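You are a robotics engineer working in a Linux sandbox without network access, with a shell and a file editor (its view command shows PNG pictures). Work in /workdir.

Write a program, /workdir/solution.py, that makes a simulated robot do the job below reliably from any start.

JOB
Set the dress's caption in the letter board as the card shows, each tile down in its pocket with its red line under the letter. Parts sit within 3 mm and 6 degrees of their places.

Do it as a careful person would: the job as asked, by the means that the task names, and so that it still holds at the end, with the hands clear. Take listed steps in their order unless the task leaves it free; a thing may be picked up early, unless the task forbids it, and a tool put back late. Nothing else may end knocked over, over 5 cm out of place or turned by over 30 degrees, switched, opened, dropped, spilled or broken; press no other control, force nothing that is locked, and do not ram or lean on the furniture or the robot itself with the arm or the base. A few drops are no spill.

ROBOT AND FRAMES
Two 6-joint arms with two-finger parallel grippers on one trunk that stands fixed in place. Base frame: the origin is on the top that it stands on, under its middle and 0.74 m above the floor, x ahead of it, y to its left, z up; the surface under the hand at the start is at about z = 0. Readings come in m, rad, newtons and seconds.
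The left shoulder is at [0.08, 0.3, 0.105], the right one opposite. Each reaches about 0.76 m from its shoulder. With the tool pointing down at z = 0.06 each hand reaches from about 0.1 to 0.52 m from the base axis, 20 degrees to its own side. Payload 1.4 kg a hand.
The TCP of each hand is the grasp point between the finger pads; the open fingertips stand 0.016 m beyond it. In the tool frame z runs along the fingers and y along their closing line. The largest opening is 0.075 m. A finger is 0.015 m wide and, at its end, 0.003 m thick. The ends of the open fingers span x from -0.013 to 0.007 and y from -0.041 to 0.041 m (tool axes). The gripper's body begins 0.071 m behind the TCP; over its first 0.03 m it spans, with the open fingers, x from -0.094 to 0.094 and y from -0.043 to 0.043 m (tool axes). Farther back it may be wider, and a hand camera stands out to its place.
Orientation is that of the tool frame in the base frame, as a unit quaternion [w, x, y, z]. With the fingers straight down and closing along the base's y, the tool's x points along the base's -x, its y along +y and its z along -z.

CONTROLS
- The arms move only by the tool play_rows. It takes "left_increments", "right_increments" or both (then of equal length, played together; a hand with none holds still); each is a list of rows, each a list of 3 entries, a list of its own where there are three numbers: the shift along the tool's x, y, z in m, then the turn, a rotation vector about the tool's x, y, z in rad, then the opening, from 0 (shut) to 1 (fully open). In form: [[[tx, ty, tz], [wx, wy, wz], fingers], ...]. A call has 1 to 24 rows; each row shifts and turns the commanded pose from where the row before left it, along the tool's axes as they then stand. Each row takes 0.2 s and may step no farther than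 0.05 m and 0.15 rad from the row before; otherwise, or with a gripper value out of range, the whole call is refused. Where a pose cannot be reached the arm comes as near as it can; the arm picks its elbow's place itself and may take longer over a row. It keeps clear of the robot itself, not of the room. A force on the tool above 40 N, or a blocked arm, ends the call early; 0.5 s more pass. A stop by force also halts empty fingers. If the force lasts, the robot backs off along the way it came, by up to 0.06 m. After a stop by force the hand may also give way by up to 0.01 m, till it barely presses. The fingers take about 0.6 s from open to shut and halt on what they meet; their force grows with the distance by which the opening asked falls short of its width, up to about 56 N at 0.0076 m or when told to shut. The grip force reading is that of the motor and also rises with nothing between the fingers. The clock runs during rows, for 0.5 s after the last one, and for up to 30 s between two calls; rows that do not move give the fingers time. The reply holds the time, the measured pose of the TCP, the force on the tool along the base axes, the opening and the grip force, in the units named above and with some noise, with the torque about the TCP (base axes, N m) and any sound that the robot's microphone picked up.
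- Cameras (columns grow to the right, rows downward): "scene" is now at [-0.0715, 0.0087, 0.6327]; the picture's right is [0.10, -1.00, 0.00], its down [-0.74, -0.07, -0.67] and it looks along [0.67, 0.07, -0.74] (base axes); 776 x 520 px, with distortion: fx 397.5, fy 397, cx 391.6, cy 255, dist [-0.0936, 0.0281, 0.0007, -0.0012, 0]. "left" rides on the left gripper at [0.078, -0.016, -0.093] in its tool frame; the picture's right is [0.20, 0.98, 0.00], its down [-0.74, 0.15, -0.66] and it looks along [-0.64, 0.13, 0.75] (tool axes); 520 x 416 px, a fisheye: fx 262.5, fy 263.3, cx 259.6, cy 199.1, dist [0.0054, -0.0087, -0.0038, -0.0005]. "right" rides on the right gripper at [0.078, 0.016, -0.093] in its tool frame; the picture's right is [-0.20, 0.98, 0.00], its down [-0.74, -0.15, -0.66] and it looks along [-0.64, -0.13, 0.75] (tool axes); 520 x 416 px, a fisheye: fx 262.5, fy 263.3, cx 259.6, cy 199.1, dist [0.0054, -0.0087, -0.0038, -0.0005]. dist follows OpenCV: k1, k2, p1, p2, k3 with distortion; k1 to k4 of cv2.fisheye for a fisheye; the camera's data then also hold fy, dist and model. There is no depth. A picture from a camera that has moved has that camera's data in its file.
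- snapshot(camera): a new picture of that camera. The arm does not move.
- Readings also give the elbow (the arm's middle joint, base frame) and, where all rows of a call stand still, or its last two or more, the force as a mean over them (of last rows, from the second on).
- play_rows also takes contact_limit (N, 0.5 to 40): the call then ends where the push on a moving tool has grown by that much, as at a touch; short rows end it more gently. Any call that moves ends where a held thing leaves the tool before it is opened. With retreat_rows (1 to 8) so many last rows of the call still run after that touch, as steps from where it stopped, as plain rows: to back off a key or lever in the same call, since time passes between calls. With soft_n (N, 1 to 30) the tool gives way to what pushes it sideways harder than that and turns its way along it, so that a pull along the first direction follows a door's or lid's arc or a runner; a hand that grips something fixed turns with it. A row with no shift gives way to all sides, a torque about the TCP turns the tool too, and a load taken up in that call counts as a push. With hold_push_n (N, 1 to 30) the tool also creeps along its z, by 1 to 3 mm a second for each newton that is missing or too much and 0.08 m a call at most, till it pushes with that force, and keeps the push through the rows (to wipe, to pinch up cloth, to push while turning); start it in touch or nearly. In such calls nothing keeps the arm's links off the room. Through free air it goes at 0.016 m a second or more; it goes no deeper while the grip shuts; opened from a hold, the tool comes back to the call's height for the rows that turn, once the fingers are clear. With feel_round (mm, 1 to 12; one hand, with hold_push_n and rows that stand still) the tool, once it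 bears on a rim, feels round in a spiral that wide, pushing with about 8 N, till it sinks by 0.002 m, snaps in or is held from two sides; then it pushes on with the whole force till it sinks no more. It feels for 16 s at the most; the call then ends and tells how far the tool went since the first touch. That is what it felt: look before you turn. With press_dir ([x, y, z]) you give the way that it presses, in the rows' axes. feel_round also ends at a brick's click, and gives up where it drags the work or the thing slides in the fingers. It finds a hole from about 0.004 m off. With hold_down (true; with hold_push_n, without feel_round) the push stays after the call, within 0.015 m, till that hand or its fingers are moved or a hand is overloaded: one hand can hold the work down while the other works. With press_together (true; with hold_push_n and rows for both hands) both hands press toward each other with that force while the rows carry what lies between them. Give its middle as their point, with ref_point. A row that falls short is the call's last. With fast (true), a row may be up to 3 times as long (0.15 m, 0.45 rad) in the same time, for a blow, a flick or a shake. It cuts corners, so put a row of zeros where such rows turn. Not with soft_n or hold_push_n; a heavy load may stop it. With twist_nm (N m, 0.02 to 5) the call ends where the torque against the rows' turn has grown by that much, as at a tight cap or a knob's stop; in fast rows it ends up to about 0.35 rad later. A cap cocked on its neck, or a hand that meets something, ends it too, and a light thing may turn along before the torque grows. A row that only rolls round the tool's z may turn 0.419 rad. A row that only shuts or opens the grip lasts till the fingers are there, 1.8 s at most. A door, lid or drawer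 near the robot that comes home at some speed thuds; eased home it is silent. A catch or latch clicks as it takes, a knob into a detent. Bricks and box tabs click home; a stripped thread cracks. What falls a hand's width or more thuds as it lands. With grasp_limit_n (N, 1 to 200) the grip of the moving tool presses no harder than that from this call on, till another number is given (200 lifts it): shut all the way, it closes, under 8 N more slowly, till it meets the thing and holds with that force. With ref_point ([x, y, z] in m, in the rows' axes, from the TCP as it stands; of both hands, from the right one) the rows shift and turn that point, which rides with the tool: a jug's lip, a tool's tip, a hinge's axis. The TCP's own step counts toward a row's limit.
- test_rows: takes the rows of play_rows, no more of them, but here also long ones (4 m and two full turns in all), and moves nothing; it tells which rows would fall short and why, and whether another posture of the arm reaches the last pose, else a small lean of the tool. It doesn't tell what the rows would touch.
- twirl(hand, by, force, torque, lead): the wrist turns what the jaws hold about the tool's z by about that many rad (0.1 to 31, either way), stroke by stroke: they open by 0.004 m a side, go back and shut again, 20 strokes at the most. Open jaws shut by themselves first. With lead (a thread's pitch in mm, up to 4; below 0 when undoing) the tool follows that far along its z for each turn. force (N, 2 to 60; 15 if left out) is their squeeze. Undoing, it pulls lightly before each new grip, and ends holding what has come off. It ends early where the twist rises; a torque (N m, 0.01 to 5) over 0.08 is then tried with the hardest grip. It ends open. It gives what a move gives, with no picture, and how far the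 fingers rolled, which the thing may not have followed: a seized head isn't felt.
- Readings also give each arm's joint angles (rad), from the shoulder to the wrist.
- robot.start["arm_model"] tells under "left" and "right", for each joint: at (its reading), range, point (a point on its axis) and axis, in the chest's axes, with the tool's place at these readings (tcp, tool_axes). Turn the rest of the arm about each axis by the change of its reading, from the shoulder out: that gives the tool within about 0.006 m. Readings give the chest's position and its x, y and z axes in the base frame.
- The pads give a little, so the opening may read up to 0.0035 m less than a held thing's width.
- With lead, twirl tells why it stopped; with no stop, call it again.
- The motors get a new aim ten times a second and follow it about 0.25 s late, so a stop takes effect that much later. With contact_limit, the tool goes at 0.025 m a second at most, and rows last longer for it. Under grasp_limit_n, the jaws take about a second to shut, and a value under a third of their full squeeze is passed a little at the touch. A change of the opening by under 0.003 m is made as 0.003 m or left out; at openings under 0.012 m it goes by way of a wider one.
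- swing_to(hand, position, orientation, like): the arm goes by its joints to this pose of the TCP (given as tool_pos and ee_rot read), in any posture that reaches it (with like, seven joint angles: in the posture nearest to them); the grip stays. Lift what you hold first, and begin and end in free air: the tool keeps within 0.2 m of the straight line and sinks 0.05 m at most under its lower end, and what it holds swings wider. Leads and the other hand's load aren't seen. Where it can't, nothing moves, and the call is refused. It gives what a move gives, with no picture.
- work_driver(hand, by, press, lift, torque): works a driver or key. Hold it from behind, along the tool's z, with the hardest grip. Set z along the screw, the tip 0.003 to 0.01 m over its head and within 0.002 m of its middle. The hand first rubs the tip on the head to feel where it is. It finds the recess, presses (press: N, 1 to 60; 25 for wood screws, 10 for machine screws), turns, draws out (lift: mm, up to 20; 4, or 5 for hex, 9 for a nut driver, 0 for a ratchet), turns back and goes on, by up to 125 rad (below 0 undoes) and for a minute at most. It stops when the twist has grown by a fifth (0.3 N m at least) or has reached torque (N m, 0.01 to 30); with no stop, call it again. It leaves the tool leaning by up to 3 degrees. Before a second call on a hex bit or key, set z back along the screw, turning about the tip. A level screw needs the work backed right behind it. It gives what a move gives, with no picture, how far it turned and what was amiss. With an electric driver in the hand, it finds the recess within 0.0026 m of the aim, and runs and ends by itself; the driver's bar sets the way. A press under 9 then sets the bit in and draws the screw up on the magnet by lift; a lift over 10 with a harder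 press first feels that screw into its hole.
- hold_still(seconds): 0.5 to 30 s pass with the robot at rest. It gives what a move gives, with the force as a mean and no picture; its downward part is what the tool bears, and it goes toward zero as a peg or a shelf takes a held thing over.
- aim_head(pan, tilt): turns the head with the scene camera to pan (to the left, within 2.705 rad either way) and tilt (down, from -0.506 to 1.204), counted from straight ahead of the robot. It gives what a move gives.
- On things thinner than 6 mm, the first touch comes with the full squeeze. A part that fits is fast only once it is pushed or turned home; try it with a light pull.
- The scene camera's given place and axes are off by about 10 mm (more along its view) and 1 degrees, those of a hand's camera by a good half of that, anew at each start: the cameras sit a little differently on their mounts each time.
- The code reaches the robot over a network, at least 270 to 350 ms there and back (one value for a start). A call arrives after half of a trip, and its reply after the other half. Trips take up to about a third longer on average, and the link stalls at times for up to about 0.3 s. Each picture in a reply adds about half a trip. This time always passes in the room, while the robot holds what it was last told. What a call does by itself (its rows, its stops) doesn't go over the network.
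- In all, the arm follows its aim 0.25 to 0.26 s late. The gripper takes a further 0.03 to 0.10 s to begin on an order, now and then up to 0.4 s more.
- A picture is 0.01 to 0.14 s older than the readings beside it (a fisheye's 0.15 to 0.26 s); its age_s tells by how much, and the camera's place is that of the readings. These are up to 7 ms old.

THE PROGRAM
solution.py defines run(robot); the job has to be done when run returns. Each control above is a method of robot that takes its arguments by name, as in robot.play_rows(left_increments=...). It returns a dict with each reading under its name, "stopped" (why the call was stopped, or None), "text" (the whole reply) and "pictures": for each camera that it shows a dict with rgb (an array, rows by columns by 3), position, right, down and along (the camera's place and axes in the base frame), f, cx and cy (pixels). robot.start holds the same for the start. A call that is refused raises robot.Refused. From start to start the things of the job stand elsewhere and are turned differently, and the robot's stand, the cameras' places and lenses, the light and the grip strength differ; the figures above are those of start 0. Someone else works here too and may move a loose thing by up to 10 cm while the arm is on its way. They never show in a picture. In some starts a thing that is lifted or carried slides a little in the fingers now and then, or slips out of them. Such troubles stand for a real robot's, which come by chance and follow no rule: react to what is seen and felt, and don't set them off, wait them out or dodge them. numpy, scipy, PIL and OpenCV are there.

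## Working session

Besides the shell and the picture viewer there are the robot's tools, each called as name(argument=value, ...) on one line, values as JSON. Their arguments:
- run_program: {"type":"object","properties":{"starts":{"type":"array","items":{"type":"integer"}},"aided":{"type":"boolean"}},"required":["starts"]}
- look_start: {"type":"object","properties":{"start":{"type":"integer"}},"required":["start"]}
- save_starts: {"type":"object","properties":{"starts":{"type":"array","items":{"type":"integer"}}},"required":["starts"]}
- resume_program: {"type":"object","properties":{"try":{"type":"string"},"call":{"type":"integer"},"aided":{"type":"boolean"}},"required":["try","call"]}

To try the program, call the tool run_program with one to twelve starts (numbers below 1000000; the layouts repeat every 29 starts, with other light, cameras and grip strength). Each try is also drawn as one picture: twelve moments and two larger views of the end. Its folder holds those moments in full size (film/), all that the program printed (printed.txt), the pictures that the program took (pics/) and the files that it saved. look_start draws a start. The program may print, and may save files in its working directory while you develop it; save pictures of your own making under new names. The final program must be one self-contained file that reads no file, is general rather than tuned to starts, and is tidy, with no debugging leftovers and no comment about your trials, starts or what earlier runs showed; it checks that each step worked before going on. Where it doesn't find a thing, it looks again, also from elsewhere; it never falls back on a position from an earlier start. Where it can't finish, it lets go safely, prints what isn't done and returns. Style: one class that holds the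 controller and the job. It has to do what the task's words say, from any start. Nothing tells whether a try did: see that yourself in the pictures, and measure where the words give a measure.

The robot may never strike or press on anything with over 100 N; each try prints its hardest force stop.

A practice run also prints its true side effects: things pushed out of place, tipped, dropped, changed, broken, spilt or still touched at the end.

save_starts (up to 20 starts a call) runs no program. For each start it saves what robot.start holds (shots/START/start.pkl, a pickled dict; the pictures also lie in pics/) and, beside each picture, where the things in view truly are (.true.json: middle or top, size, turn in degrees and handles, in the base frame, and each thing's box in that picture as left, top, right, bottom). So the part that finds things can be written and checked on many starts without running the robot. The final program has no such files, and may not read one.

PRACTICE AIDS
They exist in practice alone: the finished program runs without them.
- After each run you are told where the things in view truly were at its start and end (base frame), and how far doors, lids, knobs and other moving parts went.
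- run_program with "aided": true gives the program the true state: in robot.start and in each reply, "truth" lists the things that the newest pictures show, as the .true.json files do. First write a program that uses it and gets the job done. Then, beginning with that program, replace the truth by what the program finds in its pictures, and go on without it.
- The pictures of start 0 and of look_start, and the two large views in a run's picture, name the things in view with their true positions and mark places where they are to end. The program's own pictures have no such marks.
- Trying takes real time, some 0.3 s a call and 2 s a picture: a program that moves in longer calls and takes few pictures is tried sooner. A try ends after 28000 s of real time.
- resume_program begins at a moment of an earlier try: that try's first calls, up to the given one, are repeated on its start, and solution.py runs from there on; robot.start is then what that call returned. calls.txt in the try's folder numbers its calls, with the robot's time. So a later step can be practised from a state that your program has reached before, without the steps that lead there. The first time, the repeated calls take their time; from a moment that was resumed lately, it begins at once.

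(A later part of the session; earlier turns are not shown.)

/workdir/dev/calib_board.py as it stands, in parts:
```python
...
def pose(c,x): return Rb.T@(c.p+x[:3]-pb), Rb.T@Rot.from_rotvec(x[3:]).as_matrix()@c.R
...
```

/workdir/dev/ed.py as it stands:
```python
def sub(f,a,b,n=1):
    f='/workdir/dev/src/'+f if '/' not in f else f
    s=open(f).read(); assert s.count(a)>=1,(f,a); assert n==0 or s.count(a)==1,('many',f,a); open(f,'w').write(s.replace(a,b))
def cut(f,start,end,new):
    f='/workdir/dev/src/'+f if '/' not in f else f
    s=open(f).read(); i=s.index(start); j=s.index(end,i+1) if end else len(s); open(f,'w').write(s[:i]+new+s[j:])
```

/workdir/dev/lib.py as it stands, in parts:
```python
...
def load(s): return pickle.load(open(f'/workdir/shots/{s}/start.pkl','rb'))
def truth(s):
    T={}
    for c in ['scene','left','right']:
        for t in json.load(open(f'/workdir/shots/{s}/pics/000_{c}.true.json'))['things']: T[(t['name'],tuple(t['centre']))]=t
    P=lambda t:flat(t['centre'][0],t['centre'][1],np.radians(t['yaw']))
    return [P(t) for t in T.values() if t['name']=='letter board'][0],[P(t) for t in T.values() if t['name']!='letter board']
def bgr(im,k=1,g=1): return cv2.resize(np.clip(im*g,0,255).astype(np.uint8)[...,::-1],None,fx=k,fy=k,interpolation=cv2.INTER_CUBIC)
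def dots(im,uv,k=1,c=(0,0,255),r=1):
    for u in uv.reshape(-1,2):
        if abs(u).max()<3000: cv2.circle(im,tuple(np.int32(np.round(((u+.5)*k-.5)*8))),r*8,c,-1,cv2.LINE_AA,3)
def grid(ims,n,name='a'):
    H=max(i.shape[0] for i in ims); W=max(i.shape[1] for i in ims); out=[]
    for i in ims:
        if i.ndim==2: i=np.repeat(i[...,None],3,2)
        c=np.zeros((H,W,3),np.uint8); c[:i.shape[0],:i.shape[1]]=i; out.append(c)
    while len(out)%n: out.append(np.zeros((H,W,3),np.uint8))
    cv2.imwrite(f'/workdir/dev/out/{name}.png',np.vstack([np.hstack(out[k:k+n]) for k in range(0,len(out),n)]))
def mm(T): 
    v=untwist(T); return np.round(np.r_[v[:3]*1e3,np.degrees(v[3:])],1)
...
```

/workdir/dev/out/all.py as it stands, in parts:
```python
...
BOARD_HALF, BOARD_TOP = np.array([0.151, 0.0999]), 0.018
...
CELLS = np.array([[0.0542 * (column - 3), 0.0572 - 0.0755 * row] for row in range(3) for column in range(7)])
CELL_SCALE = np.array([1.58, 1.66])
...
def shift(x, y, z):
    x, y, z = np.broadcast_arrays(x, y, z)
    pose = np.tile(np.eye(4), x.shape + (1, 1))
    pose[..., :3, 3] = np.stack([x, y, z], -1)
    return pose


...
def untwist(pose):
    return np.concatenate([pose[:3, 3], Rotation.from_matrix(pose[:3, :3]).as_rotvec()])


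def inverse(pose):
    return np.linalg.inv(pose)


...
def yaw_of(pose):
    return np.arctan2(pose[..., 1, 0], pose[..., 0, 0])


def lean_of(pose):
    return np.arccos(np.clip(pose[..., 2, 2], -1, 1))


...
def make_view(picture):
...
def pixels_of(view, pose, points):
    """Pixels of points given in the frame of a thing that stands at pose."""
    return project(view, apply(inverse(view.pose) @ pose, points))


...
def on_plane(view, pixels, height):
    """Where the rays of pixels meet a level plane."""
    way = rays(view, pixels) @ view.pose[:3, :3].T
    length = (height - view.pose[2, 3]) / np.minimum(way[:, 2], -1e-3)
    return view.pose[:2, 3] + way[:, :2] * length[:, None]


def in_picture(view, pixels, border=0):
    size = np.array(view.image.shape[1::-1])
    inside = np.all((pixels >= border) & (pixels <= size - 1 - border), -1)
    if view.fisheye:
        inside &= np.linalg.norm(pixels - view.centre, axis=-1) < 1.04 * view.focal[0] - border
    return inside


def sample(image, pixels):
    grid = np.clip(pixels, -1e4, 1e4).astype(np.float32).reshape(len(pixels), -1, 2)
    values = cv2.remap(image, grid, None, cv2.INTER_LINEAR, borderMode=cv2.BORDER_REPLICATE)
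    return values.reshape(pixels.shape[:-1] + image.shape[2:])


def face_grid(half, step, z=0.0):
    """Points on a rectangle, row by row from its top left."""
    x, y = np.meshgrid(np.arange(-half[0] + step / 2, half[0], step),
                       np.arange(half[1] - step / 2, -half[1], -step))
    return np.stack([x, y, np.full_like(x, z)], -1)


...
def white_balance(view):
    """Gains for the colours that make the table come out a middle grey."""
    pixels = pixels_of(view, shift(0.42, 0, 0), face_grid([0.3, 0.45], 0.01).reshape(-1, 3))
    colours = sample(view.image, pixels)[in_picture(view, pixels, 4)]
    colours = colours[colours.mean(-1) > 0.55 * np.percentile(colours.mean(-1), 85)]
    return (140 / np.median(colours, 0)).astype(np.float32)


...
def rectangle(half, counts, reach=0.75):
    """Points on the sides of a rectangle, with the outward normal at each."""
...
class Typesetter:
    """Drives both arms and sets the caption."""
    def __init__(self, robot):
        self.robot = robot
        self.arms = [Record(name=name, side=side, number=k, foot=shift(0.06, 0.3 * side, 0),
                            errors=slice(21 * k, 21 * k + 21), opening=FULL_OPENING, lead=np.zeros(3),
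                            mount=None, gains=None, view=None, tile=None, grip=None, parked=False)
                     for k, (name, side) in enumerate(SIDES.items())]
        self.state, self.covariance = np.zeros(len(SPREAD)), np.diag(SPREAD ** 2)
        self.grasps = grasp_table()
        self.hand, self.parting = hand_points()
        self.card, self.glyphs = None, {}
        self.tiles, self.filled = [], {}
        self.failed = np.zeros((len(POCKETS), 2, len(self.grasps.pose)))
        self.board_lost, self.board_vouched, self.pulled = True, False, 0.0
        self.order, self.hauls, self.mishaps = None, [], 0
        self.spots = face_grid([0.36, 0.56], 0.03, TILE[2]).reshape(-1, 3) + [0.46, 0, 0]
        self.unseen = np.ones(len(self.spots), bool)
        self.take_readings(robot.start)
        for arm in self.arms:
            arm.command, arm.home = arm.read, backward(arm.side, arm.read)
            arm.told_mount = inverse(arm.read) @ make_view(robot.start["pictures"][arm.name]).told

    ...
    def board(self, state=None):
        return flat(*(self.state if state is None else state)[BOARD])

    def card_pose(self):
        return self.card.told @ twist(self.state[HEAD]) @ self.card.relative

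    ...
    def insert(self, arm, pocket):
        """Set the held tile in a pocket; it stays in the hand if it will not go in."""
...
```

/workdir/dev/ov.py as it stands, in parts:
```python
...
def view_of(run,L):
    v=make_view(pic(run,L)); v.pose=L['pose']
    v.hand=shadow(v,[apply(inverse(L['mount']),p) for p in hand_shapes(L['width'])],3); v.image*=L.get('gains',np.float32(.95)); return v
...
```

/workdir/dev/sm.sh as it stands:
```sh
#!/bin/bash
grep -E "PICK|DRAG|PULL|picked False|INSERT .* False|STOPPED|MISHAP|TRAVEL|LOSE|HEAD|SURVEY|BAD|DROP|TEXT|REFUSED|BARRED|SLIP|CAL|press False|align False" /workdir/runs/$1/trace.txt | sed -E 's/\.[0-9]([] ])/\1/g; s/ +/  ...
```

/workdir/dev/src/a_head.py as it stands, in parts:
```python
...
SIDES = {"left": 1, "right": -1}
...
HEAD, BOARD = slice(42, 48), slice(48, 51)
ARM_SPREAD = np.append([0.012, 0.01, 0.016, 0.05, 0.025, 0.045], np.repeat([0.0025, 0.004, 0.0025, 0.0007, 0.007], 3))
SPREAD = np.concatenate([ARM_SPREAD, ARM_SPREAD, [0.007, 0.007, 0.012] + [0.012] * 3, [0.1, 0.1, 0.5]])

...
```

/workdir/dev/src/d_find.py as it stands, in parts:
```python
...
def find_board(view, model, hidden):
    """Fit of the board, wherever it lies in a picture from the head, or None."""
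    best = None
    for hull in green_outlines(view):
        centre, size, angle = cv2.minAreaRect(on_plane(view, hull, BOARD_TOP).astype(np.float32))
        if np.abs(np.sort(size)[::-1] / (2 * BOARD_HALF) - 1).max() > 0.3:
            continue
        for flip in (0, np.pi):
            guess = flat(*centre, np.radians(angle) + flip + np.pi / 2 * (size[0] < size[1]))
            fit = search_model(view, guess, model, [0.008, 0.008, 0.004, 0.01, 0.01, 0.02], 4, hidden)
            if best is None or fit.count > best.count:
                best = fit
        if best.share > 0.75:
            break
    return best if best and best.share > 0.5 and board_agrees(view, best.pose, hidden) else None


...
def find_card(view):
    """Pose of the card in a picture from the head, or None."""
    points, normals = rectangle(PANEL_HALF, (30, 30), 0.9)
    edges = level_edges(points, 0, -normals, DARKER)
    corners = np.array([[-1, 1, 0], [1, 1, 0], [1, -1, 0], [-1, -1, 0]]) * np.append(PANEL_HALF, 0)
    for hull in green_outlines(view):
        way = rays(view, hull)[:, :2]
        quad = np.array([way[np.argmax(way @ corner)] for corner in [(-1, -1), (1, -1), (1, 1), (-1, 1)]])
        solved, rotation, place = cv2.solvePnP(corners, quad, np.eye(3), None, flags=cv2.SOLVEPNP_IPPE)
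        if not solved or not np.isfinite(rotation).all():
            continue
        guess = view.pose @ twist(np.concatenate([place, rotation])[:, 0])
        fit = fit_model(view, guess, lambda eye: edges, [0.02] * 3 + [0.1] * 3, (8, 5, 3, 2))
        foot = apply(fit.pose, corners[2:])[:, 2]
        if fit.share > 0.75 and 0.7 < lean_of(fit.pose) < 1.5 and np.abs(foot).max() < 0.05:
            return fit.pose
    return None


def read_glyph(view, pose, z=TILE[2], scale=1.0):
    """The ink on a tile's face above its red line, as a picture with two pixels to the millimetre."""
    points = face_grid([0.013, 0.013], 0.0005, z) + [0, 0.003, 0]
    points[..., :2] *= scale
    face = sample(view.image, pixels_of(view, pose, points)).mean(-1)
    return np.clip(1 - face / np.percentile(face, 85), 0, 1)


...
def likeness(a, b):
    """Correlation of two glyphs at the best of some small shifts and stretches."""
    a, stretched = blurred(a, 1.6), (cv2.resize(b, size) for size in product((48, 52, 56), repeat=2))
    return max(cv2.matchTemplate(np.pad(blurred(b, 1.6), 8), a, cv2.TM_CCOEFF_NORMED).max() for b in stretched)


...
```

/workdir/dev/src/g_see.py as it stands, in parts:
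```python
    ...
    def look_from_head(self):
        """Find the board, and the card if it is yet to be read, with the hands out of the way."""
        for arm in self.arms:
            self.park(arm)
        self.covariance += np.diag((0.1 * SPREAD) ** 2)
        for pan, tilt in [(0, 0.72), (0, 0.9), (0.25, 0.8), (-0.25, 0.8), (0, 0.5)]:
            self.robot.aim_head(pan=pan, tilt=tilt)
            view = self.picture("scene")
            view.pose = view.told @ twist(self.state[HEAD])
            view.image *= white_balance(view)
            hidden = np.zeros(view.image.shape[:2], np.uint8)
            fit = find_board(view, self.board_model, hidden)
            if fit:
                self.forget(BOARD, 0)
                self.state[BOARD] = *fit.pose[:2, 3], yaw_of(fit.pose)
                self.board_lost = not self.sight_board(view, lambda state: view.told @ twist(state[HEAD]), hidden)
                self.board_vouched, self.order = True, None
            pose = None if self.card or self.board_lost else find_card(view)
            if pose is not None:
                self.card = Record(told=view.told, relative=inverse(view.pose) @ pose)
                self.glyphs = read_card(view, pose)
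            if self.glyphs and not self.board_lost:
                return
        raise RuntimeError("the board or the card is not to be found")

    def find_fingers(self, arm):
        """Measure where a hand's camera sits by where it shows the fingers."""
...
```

save_starts(starts=[1079,1080,1081,1082,1083,1084,1085,1086,1087,1088,1089,1090,1091,1092,1093,1094,1095,1096,1097,1098])

```text
shots/1079: start.pkl, pics/000_scene.true.json, pics/000_right.true.json, pics/000_left.true.json
shots/1080: start.pkl, pics/000_scene.true.json, pics/000_right.true.json, pics/000_left.true.json
shots/1081: start.pkl, pics/000_scene.true.json, pics/000_right.true.json, pics/000_left.true.json
shots/1082: start.pkl, pics/000_scene.true.json, pics/000_right.true.json, pics/000_left.true.json
shots/1083: start.pkl, pics/000_scene.true.json, pics/000_right.true.json, pics/000_left.true.json
shots/1084: start.pkl, pics/000_scene.true.json, pics/000_right.true.json, pics/000_left.true.json
shots/1085: start.pkl, pics/000_scene.true.json, pics/000_right.true.json, pics/000_left.true.json
shots/1086: start.pkl, pics/000_scene.true.json, pics/000_right.true.json, pics/000_left.true.json
shots/1087: start.pkl, pics/000_scene.true.json, pics/000_right.true.json, pics/000_left.true.json
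shots/1088: start.pkl, pics/000_scene.true.json, pics/000_right.true.json, pics/000_left.true.json
shots/1089: start.pkl, pics/000_scene.true.json, pics/000_right.true.json, pics/000_left.true.json
shots/1090: start.pkl, pics/000_scene.true.json, pics/000_right.true.json, pics/000_left.true.json
shots/1091: start.pkl, pics/000_scene.true.json, pics/000_right.true.json, pics/000_left.true.json
shots/1092: start.pkl, pics/000_scene.true.json, pics/000_right.true.json, pics/000_left.true.json
shots/1093: start.pkl, pics/000_scene.true.json, pics/000_right.true.json, pics/000_left.true.json
shots/1094: start.pkl, pics/000_scene.true.json, pics/000_right.true.json, pics/000_left.true.json
shots/1095: start.pkl, pics/000_scene.true.json, pics/000_right.true.json, pics/000_left.true.json
shots/1096: start.pkl, pics/000_scene.true.json, pics/000_right.true.json, pics/000_left.true.json
shots/1097: start.pkl, pics/000_scene.true.json, pics/000_right.true.json, pics/000_left.true.json
shots/1098: start.pkl, pics/000_scene.true.json, pics/000_right.true.json, pics/000_left.true.json
```

save_starts(starts=[1099,1100,1101,1102,1103,1104,1105,1106,1107,1108,1109,1110,1111,1112,1113,1114,1115,1116,1117,1118])

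```text
shots/1099: start.pkl, pics/000_scene.true.json, pics/000_right.true.json, pics/000_left.true.json
shots/1100: start.pkl, pics/000_scene.true.json, pics/000_right.true.json, pics/000_left.true.json
shots/1101: start.pkl, pics/000_scene.true.json, pics/000_right.true.json, pics/000_left.true.json
shots/1102: start.pkl, pics/000_scene.true.json, pics/000_right.true.json, pics/000_left.true.json
shots/1103: start.pkl, pics/000_scene.true.json, pics/000_right.true.json, pics/000_left.true.json
shots/1104: start.pkl, pics/000_scene.true.json, pics/000_right.true.json, pics/000_left.true.json
shots/1105: start.pkl, pics/000_scene.true.json, pics/000_right.true.json, pics/000_left.true.json
shots/1106: start.pkl, pics/000_scene.true.json, pics/000_right.true.json, pics/000_left.true.json
shots/1107: start.pkl, pics/000_scene.true.json, pics/000_right.true.json, pics/000_left.true.json
shots/1108: start.pkl, pics/000_scene.true.json, pics/000_right.true.json, pics/000_left.true.json
shots/1109: start.pkl, pics/000_scene.true.json, pics/000_right.true.json, pics/000_left.true.json
shots/1110: start.pkl, pics/000_scene.true.json, pics/000_right.true.json, pics/000_left.true.json
shots/1111: start.pkl, pics/000_scene.true.json, pics/000_right.true.json, pics/000_left.true.json
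shots/1112: start.pkl, pics/000_scene.true.json, pics/000_right.true.json, pics/000_left.true.json
shots/1113: start.pkl, pics/000_scene.true.json, pics/000_right.true.json, pics/000_left.true.json
shots/1114: start.pkl, pics/000_scene.true.json, pics/000_right.true.json, pics/000_left.true.json
shots/1115: start.pkl, pics/000_scene.true.json, pics/000_right.true.json, pics/000_left.true.json
shots/1116: start.pkl, pics/000_scene.true.json, pics/000_right.true.json, pics/000_left.true.json
shots/1117: start.pkl, pics/000_scene.true.json, pics/000_right.true.json, pics/000_left.true.json
shots/1118: start.pkl, pics/000_scene.true.json, pics/000_right.true.json, pics/000_left.true.json
```

```bash
cd /workdir/dev; cat > /tmp/e.py <<'E'
import sys; sys.path.insert(0,'/workdir/dev')
from ed import *
sub('d_find.py','[0.008, 0.008, 0.004, 0.01, 0.01, 0.02], 4, hidden)','[0.015, 0.015, 0.015, 0.015, 0.015, 0.02], 4, hidden)')
sub('d_find.py','np.abs(foot).max() < 0.05','np.abs(foot).max() < 0.1')
sub('a_head.py','[0.007, 0.007, 0.012] + [0.012] * 3','[0.007, 0.007, 0.02] + [0.012] * 3')
sub('g_see.py','''                self.state[BOARD] = *fit.pose[:2, 3], yaw_of(fit.pose)
''','''                middle = pixels_of(view, fit.pose, np.zeros((1, 3)))
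                self.state[BOARD] = *on_plane(view, middle, 0)[0], yaw_of(fit.pose)
''')
E
python /tmp/e.py; cat > r21.py <<'E'
from lib import *
from multiprocessing import Pool
import io,contextlib
class Rb:
    class Refused(Exception): pass
    def __init__(s,d): s.start=d; s.n=0
    def aim_head(s,**k):
        s.n+=1
        if s.n>1: raise RuntimeError('again')
    def snapshot(s,camera): return s.start
def one(s):
    d=load(s); J=Typesetter(Rb(d)); J.park=lambda a:0; J.set_fingers=lambda a,o:0; B,tl=truth(s); out=dict(s=s); t=time.process_time()
    def go(a,g): raise RuntimeError
    J.go=go
    try: J.look_from_head()
    except RuntimeError: pass
    out.update(lost=J.board_lost,err=mm(inverse(B)@J.board())[[0,1,5]],head=J.state[HEAD].copy(),n=len(J.glyphs),letters=len({id(g) for g in J.glyphs.values()}),card=J.card and J.card_pose(),glyphs=J.glyphs,cpu=time.process_time()-t)
    for a in J.arms:
        try: J.find_fingers(a); out[a.name]=untwist(inverse(a.told_mount)@a.mount)
        except RuntimeError: out[a.name]=None
    return out
if __name__=='__main__':
    cv2.setNumThreads(1); S=sorted(map(int,os.listdir('/workdir/shots'))) if len(sys.argv)<2 else list(map(int,sys.argv[1:]))
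    R=Pool(2).map(one,S); pickle.dump(R,open('out/head.pkl','wb'))
    ok=[r for r in R if not r['lost']]; print(len(R),'board lost',[r['s'] for r in R if r['lost']])
    H=np.array([r['head'] for r in ok]); print('head sd',H.std(0),'max',abs(H).max(0)); E=np.array([r['err'] for r in ok]); print('err sd',E.std(0),[(r['s'],r['err']) for r in ok if abs(r['err']).max()>30 or abs(r['err'][2])>5])
    print('card',[(r['s'],r['n'],r['letters']) for r in ok if (r['n'],r['letters'])!=(17,12)])
    print('fingers',[(r['s'],n) for r in R for n in SIDES if r[n] is None]); M=np.array([r[n] for r in R for n in SIDES if r[n] is not None]); print(M.std(0),abs(M).max(0))
E
OMP_NUM_THREADS=1 timeout 570 python r21.py
```

```text
160 board lost []
head sd [0.     0.0011 0.0118 0.0087 0.0066 0.0053] max [0.0001 0.0048 0.0531 0.0268 0.0221 0.0174]
err sd [8.4457 8.2688 0.5981] []
card [(8, 0, 0), (24, 0, 0), (25, 0, 0), (28, 0, 0), (32, 0, 0), (1000, 0, 0), (1024, 0, 0), (1025, 0, 0), (1039, 0, 0), (1040, 0, 0), (1044, 0, 0), (1049, 0, 0), (1054, 17, 14), (1062, 17, 15), (1067, 0, 0), (1068, 17, 14), (1069, 0, 0), (1084, 0, 0), (1097, 0, 0), (1098, 0, 0), (1108, 0, 0)]
fingers []
[0.0032 0.0031 0.0066 0.0049 0.0085 0.0095] [0.0093 0.0112 0.0189 0.0177 0.0236 0.0221]
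```

```bash
cd /workdir/dev; cat > r22.py <<'E'
from lib import *
R={r['s']:r for r in pickle.load(open('out/head.pkl','rb'))}
ims=[]
for s in [r['s'] for r in R.values() if (r['n'],r['letters'])!=(17,12)]:
    im=bgr(load(s)['pictures']['scene']['rgb'],.4)[:120]; cv2.putText(im,f"{s} {R[s]['letters']}",(2,14),0,.5,(0,0,255)); ims.append(im)
grid(ims,5)
E
python r22.py
```

```text
(no output)
```

View /workdir/dev/out/a.png

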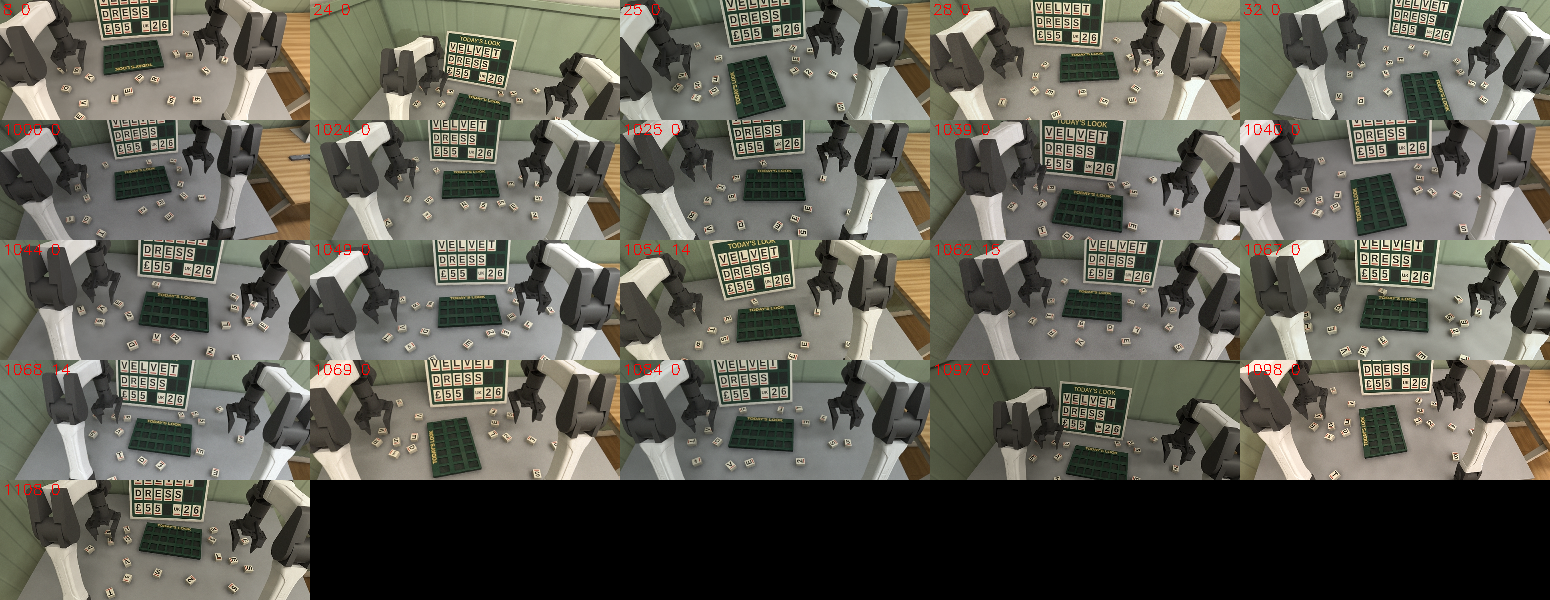

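```bash
cd /workdir/dev; cat > /tmp/e.py <<'E'
import sys; sys.path.insert(0,'/workdir/dev')
from ed import *
sub('d_find.py','''        if fit.share > 0.75 and 0.7 < lean_of(fit.pose) < 1.5 and np.abs(foot).max() < 0.1:
''','''        whole = in_picture(view, pixels_of(view, fit.pose, corners), 8).all()
        if whole and fit.share > 0.75 and 0.7 < lean_of(fit.pose) < 1.5 and np.abs(foot).max() < 0.1:
''')
E
python /tmp/e.py; cat > r23.py <<'E'
from lib import *
from multiprocessing import Pool
N=dict(zip([0,1,2,3,4,5,7,8,9,10,11,14,15,16,18,19,20],'VELVETDRESS£55U26'))
def one(s):
    v=make_view(load(s)['pictures']['scene']); v.image*=white_balance(v); c=find_card(v)
    if c is None: return None
    g={p:read_glyph(v,c@shift(*CELLS[p],0),0,CELL_SCALE) for p in N}
    L=[(likeness(g[b],g[a]),N[a]==N[b],N[a]+N[b]) for a,b in combinations(N,2)]
    lv=[np.percentile(sample(v.image, pixels_of(v, c@shift(*CELLS[p],0), face_grid([0.02, 0.026], 0.002))).mean(-1),75) for p in range(21)]
    return s,min((l,n) for l,k,n in L if k),max((l,n) for l,k,n in L if not k),min(lv[p] for p in N),max(lv[p] for p in range(21) if p not in N),np.degrees(lean_of(c))
if __name__=='__main__':
    cv2.setNumThreads(1); R=[r for r in Pool(2).map(one,sorted(map(int,os.listdir('/workdir/shots')))) if r]; print(len(R))
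    print([(r[0],round(float(r[1][0]),3),r[1][1]) for r in sorted(R,key=lambda r:r[1])[:6]]); print([(r[0],round(float(r[2][0]),3),r[2][1]) for r in sorted(R,key=lambda r:r[2])[-4:]])
    print(np.percentile([r[3:] for r in R],(0,50,100),axis=0))
E
OMP_NUM_THREADS=1 timeout 570 python r23.py; for s in 82 83 92 118 80; do echo "== $s"; ./sm.sh 033_start$s 100 | grep -vE "CAL|SURVEY" | grep -B1 -E "False|BARRED|STOP|MISHAP|LOSE|TRAVEL|HEAD|BAD|DROP|REFUSED" | grep -v "^--" | grep -v TEXT | head -24; done
```

```text
100
[(1034, 0.977, 'EE'), (27, 0.977, 'EE'), (1029, 0.979, 'EE'), (13, 0.982, 'EE'), (4, 0.982, '55'), (1043, 0.982, 'EE')]
[(1073, 0.927, 'S5'), (7, 0.932, 'S5'), (1047, 0.932, 'S5'), (1020, 0.933, 'S5')]
[[180.7187  38.8899  58.3037]
 [202.2748  45.5105  59.8763]
 [233.0359  58.8885  61.7355]]
== 82
 10 HEAD board [411 40 -92] 17
 84 HEAD board [415 43 -92] 17
 155 PICK E [ 338 -148 0] right q2 tilt20 -> 4 cost 0.2
 162 picked False 0.0582 
 166 HEAD board [414 43 -92] 17
 166 PICK E [ 338 -148 -1] right q2 tilt20 -> 4 cost 0.4
 180 HEAD board [415 43 -92] 17
 302 BARRED
 302 picked False 0.0444 
 303 BARRED
 303 picked False 0.0444 
 477 PICK R [517 251 -2] left q1 tilt5 -> 8 cost 0.2
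 480 picked False 0.0504 
 486 HEAD board [415 43 -92] 17
== 83
 10 HEAD board [394 15 4] 17
 213 REFUSED swing_to it found no way there; nothing moved
 213 MISHAP
 215 MISHAP
 216 picked False 0.0541 
 265 PICK S [432 268 -2] left q0 tilt10 -> 11 cost 0.1
 281 HEAD board [395 13 5] 17
== 92
 10 HEAD board [536 -41 -89] 17
 306 PICK V [473 276 -1] left q1 tilt30 -> 0 cost 0.8
 310 LOSE R [585 219 0]
 320 INSERT 0 False
 330 PICK V [472 275 -3] left q1 tilt30 -> 0 cost 1.4
 343 INSERT 0 False
 350 PICK V [473 274 -2] left q1 tilt30 -> 0 cost 2.0
 364 INSERT 0 False
 371 PICK V [473 275 -3] left q1 tilt30 -> 0 cost 2.7
 384 INSERT 0 False
 430 PICK R [548 220 16] left q3 tilt20 -> [505 155] cost 1.2
 433 LOSE R [548 220 16]
 433 picked False 0.0504 
 683 PICK U [330 216 -2] left q0 tilt35 -> 18 cost 1.0
 716 HEAD board [538 -51 -90] 17
== 118
 10 HEAD board [489 41 -87] 17
 126 PICK E [334 -73 -0] right q0 tilt-30 -> 4 cost 0.9
 137 STOPPED stopped in row 5 (right hand): the held thing left the tool; the commanded pose is now 
 138 MISHAP
 140 LOSE E [334 -72 43]
 141 DROPPED
 143 picked False 0 
== 80
 10 HEAD board [436 -5 178] 17
 141 PICK V [431 206 -0] left q1 tilt0 -> [415 155] cost 1.7
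 145 LOSE S [544 266 -0]
 204 PICK £ [ 385 -144 -0] left q2 tilt25 -> 14 cost 0.6
 212 LOSE £ [ 385 -144 -0]
 212 picked False 0.0584 
 245 REFUSED swing_to it found no way there; nothing moved
 259 MISHAP
 259 TRAVEL FAILED left [514 12 73] [-49 71 -21 0 -6 42]
```

```bash
cd /workdir/dev; t(){ awk -v a=$2 -v b=$3 '$1>=a && $1<=b' ../runs/$1/trace.txt | grep -vE "nudge|False None" | sed -E 's/ +/ /g' | cut -c1-${4:-110}; }; grep -h LOST ../runs/033_*/trace.txt | sed -E 's/ +/ /g'; echo; t 033_start92 306 330;  echo; t 033_start92 384 445; echo; t 033_start80 195 262 | grep -vE "tile clear|look . board True|offset"; declare -f t > tf.sh
```

```text
 194 look r board False LOST 0.73 164 [-0.6 -0.3 -0.2 0.2 -0.1 -0.0]
 80 look r board False LOST 0.88 243 [-0.1 0.4 -1.0 -0.1 -0.0 -0.2]
 162 look r board False LOST 0.83 216 [-1.4 -0.1 -2.3 0.1 -0.0 -0.2]
 176 look r board False LOST 0.86 228 [ 0.6 -0.8 -1.5 0.1 0.1 -0.1]
 480 look l board False LOST 0.55 94 [-1.4 0.2 -1.3 0.0 0.0 0.3]
 276 look l board False LOST 0.67 83 [ 0.2 0.8 -2.0 -0.1 -0.0 -0.2]
 710 look l board False LOST 0.78 136 [ 0.9 1.7 2.3 -0.1 -0.2 0.0]

 306 look l board False None 
 306 PUT DOWN
 306 PICK V [473.8 276.7 -1.9] left q1 tilt30 inc0 w30 -> 0 cost 0.8
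 310 look l board False 0.34 96 [ 3.7 6.1 -2.0 -0.4 0.5 -0.0]
 310 LOSE R [585.0 219.7 0.0]
 312 look l board True 0.40 84 [ 0.5 6.2 -0.4 0.0 0.6 -0.3]
 312 tile clear 0.72 73 [ 1.5 4.0 0.1 0.0 0.0 -0.5]
 314 look l board False None 
 314 tile found 0.70 56 [-0.9 0.2 0.2 0.0 -0.0 -0.2]
 317 look l board False 0.23 35 [ 3.5 -2.0 -1.7 -1.1 -0.1 -0.3]
 317 tile clear 0.71 72 [-0.8 0.2 -0.3 1.0 0.1 -0.0]
 317 picked True 0.0294 [-0.8 0.4 0.4 1.1 0.1 -0.0]
 320 look l board True 0.92 99 [ 0.7 -0.8 0.4 0.1 0.1 0.2]
 320 tile found 0.63 64 [-0.0 -0.9 0.8 0.9 0.0 -0.1]
 320 INSERT 0 False
 323 look l board False 0.22 34 [ 4.0 1.1 -2.0 -1.2 -0.0 -0.3]
 323 tile found 0.69 70 [-0.7 0.8 -0.6 -0.8 0.1 -0.0]
 327 look l board False 0.24 54 [ 1.9 -0.5 -2.1 -0.6 0.0 -0.1]
 327 PUT DOWN
 330 look l board True 0.45 178 [-0.1 -3.1 -0.8 -0.5 0.2 0.1]
 330 SURVEY 3 13 of 13 2:0.98(384,-138,-1) 5:0.99(228,-342,0) 5:0.99(508,-466,1) S:0.98(259,111,0) E:0.98(579,
 330 PICK V [472.9 275.5 -3.2] left q1 tilt30 inc0 w30 -> 0 cost 1.4

 384 look l board True 0.93 100 [ 0.6 -1.0 0.4 0.0 0.2 0.2]
 384 tile found 0.66 67 [-0.1 -1.0 0.7 0.6 -0.1 -0.1]
 384 INSERT 0 False
 387 look l board False 0.19 28 [ 4.1 1.0 -1.7 -1.1 -0.1 -0.3]
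 387 tile clear 0.75 76 [-0.6 0.6 -0.5 -0.5 0.1 -0.1]
 391 look l board False 0.22 48 [ 2.5 -0.4 -1.0 -0.5 -0.0 -0.1]
 391 PUT DOWN
 391 PICK V [474.8 275.6 -2.4] left q1 tilt30 inc0 w30 -> 0 cost 3.3
 394 look l board False 0.32 89 [ 2.4 0.9 -1.4 -0.3 0.1 0.2]
 396 look l board True 0.41 84 [ 1.1 2.3 -0.8 0.3 0.1 -0.1]
 396 tile clear 0.75 77 [ 0.9 2.2 -0.0 0.0 -0.0 -0.3]
 398 look l board False None 
 398 tile clear 0.75 60 [-0.4 -0.1 0.2 0.0 0.0 0.0]
 401 look l board False 0.19 27 [ 3.5 -2.1 -1.4 -1.2 -0.2 -0.4]
 401 tile clear 0.73 74 [-0.5 0.7 -0.6 1.1 0.0 -0.1]
 401 picked True 0.0294 [-0.5 1.5 1.1 1.3 0.0 -0.1]
 404 look l board True 0.91 89 [-1.0 -0.3 0.2 -0.1 0.2 0.1]
 404 tile found 0.64 65 [-0.1 -0.6 0.2 -0.1 -0.0 -0.1]
 407 look l board True 0.74 56 [ 0.6 -1.0 0.1 0.4 -0.1 0.1]
 407 tile found 0.60 61 [-0.1 -0.3 0.3 0.4 -0.1 -0.0]
 407 offset [ 0.0 -0.0 8.3 -0.0 0.1 0.0]
 407 align True
 409 look l board True 0.74 56 [ 0.6 -1.4 -0.7 0.4 0.0 0.0]
 409 tile found 0.58 59 [-0.0 -2.4 0.7 -0.9 0.5 -0.0]
 409 offset [ 0.4 -1.9 1.1 -0.9 0.6 -0.1]
 409 press True
 412 look l board True 0.90 106 [ 0.0 0.1 1.3 0.0 0.1 -0.0]
 412 tile clear 1.00 60 [ 0.2 -0.4 -0.2 1.1 0.1 -0.2]
 412 offset [ 0.2 -0.4 0.2 1.1 0.1 -0.2]
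 412 CHECK 0 ok
 412 INSERT 0 True
 412 PICK T [388.7 329.2 -0.7] left q0 tilt0 inc0 w38 -> [385.0 95.0] cost 2.4
 416 look l board False None 
 418 look l board False None 
 418 tile clear 0.92 93 [-0.6 -0.8 -1.1 0.0 -0.0 -0.1]
 420 look l board False None 
 420 tile clear 0.84 73 [ 0.2 0.6 0.4 -0.0 -0.0 -0.1]
 423 look l board False None 
 423 tile clear 0.82 83 [ 0.3 0.4 -0.7 0.1 -0.9 -0.1]
 423 picked True 0.0374 [ 0.8 0.4 -0.7 0.1 -0.9 -0.1]
 426 look l board True 0.76 47 [ 1.7 -1.4 -1.0 -0.5 -0.2 -0.2]
 426 tile clear 0.84 85 [-0.1 -0.1 0.6 0.1 -0.8 -0.1]
 430 look l board True 0.82 55 [-0.3 -1.5 -0.3 -0.3 0.1 -0.2]
 430 PUT DOWN
 430 PICK R [548.0 220.6 16.9] left q3 tilt20 inc0 w30 -> [505.0 155.0] cost 1.2
 433 look l board True 0.49 184 [-0.1 -0.6 -0.2 -0.3 -0.1 -0.0]
 433 LOSE R [548.0 220.6 16.9]
 433 picked False 0.0504 
 433 PICK T [385.2 95.2 1.1] right q1 tilt30 inc0 w30 -> 5 cost 0.8
 441 look r board True 0.64 117 [-2.0 0.1 -0.1 -0.0 0.3 -0.1]
 443 look r board True 0.59 86 [ 0.4 1.3 1.1 -0.1 0.2 0.2]
 443 tile clear 0.91 90 [ 0.4 0.7 -0.3 0.0 0.0 0.5]
 445 look r board True 0.59 71 [-1.1 -1.7 -0.1 0.1 0.2 0.0]
 445 tile clear 0.88 78 [ 0.1 0.8 -0.2 0.0 0.0 -0.6]

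 196 look r board False None 
 196 tile found 0.64 70 [ 0.2 -0.0 0.5 0.0 -0.6 -0.0]
 196 picked True 0.0373 [-0.5 -0.0 0.5 0.0 -0.6 -0.0]
 200 tile found 0.70 76 [-0.2 0.0 0.1 0.1 1.6 -0.2]
 204 PUT DOWN
 204 PICK £ [ 385.0 -144.8 -0.9] left q2 tilt25 inc0 w38 -> 14 cost 0.6
 212 LOSE £ [ 385.0 -144.8 -0.9]
 212 picked False 0.0584 
 212 PICK £ [ 308.5 -133.6 -0.6] left q2 tilt25 inc0 w38 -> 14 cost 0.6
 226 picked True 0.037 [ 0.5 0.0 -0.5 0.1 -1.6 0.0]
 234 align True
 236 press True
 239 CHECK 14 ok
 239 INSERT 14 True
 239 PICK R [205.4 322.2 0.1] left q3 tilt-15 inc0 w30 -> 8 cost 1.4
 245 TEXT left hand out of reach, approached as far as the arm can: row 17 (row 17: the arm would meet the rob
 245 REFUSED swing_to it found no way there; nothing moved
 246 look l board False None 
 247 TEXT left hand out of reach, approached as far as the arm can: row 4 (row 4: the arm would meet the robot
 248 TEXT left hand out of reach, approached as far as the arm can: row 2 (row 2: the arm would meet the robot
 249 look l board False None 
 252 look l board False 0.38 67 [-10.3 -1.8 -1.7 -0.2 0.2 1.4]
 255 look l board False None 
 255 picked True 0.0294 [-0.0 -0.6 -0.3 0.8 0.1 0.1]
 259 MISHAP
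 259 TRAVEL FAILED left [514.7 12.5 73.1] [-49.4 71.2 -21.9 0.4 -6.6 42.1]
```

```bash
cd /workdir/dev; . ./tf.sh; t 033_start83 205 218 230; python - <<'E'
import pickle,numpy as np
np.set_printoptions(precision=3,suppress=True,linewidth=200)
for run,cs in (('033_start80',(245,257,258)),('033_start83',(211,212,213,214,215))):
    for m in pickle.load(open(f'/workdir/runs/{run}/moves.pkl','rb')):
        if m['call'] in cs: print(run,m['call'],len(m['rows']),np.array(m['q']),np.array(m['pos']),m['cmd'][:3,3],m['force'],m['text'][:100].replace('\n',' | '))
E
cat > r24.py <<'E'
from ov import *
ims=[]
for run,c in (('033_start82',80),('033_start82',162),('033_start82',480),('033_start92',710),('033_start83',276),('033_start157',194)):
    log=pickle.load(open(f'/workdir/runs/{run}/log.pkl','rb')); L=min(log,key=lambda l:abs(l['call']-c)); view=view_of(run,L); pose=L['board']; im=bgr(view.image)
    eye = (inverse(pose) @ view.pose)[:3, 3]; points, normals = rectangle(BOARD_HALF, (20, 20), 0.9); facing = ((eye[:2] - points) * normals).sum(1) > 0
    outer, *inner = (pixels_of(view, pose, np.column_stack([points + out * normals, BOARD_TOP * ~(facing & (out > 0))])) for out in (0.01, -0.002, -0.022))
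    wrong = sample(view.image, np.array(inner))[..., 0].min(0) > 0.7 * sample(view.image, outer)[:, 0]
    dots(im,outer[wrong],1,(0,0,255),2); dots(im,outer[~wrong],1,(0,255,0),1); dots(im,inner[0],1,(0,255,255),1); ims.append(im)
grid(ims,3)
E
python r24.py
```

```text
 209 look l board True 0.73 166 [-0.6 -2.5 0.2 0.4 0.2 -0.3]
 210 TEXT left hand out of reach, approached as far as the arm can: row 3 (row 3: the arm would meet the robot's body; short by 0.009 m and 0.0 rad)
 212 look l board True 0.69 133 [ 0.0 -1.1 0.5 0.1 0.0 0.1]
 212 tile clear 0.83 85 [-0.0 0.4 0.3 -0.0 0.0 0.0]
 213 TEXT left hand out of reach, approached as far as the arm can: row 2 (row 2: the arm would meet the robot's body; short by 0.009 m and 0.0 rad)
 213 REFUSED swing_to it found no way there; nothing moved
 213 MISHAP
 215 MISHAP
 216 look l board True 0.77 202 [-0.6 0.2 -0.1 0.1 0.1 -0.0]
 216 picked False 0.0541 
 216 PICK T [157.8 228.0 -1.4] left q1 tilt-30 inc0 w30 -> 5 cost 1.3
033_start80 245 17 [ 0.579 -0.661  0.     2.524  1.222  1.876 -1.538] [0.212 0.311 0.082] [0.207 0.314 0.081] [0.9, -0.6, 0.2] 
033_start80 257 24 [0.457 0.197 0.    1.766 1.038 1.625 0.295] [0.339 0.158 0.081] [0.51  0.002 0.076] [-0.1, 0.8, -1.3] t: 586.0 | left_tool_pos: [0.3391, 0.1583, 0.0812] | left_ee_rot: [0.074, 0.079, 0.994, -0.001] | left_ft_
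033_start80 258 24 [0.445 0.611 0.    1.203 1.162 1.501 1.237] [0.442 0.059 0.084] [0.51  0.002 0.076] [0.0, -0.4, -0.2] t: 591.6 | left_tool_pos: [0.4422, 0.0594, 0.0842] | left_ee_rot: [0.029, -0.382, 0.92, -0.084] | left_ft_
033_start83 211 7 [ 0.635 -0.595  0.     2.492  1.285  1.304 -1.778] [0.157 0.225 0.056] [0.152 0.225 0.041] [-1.3, 0.1, -0.8] t: 509.1 | left_tool_pos: [0.1572, 0.2253, 0.0563] | left_ee_rot: [0.055, 0.925, 0.355, -0.123] | left_ft_
033_start83 213 8 [ 0.634 -0.59   0.     2.52   1.25   1.304 -1.78 ] [0.158 0.225 0.048] [0.151 0.225 0.021] [-0.6, 0.3, 0.1] t: 511.0 | left_tool_pos: [0.1577, 0.225, 0.0484] | left_ee_rot: [0.056, 0.925, 0.355, -0.123] | left_ft_f
033_start83 214 7 [ 0.621 -0.569  0.     2.25   1.503  1.304 -1.792] [0.162 0.224 0.114] [0.155 0.224 0.088] [-0.4, 0.2, -1.4] t: 513.7 | left_tool_pos: [0.1616, 0.2241, 0.1141] | left_ee_rot: [0.056, 0.925, 0.355, -0.123] | left_ft_
```

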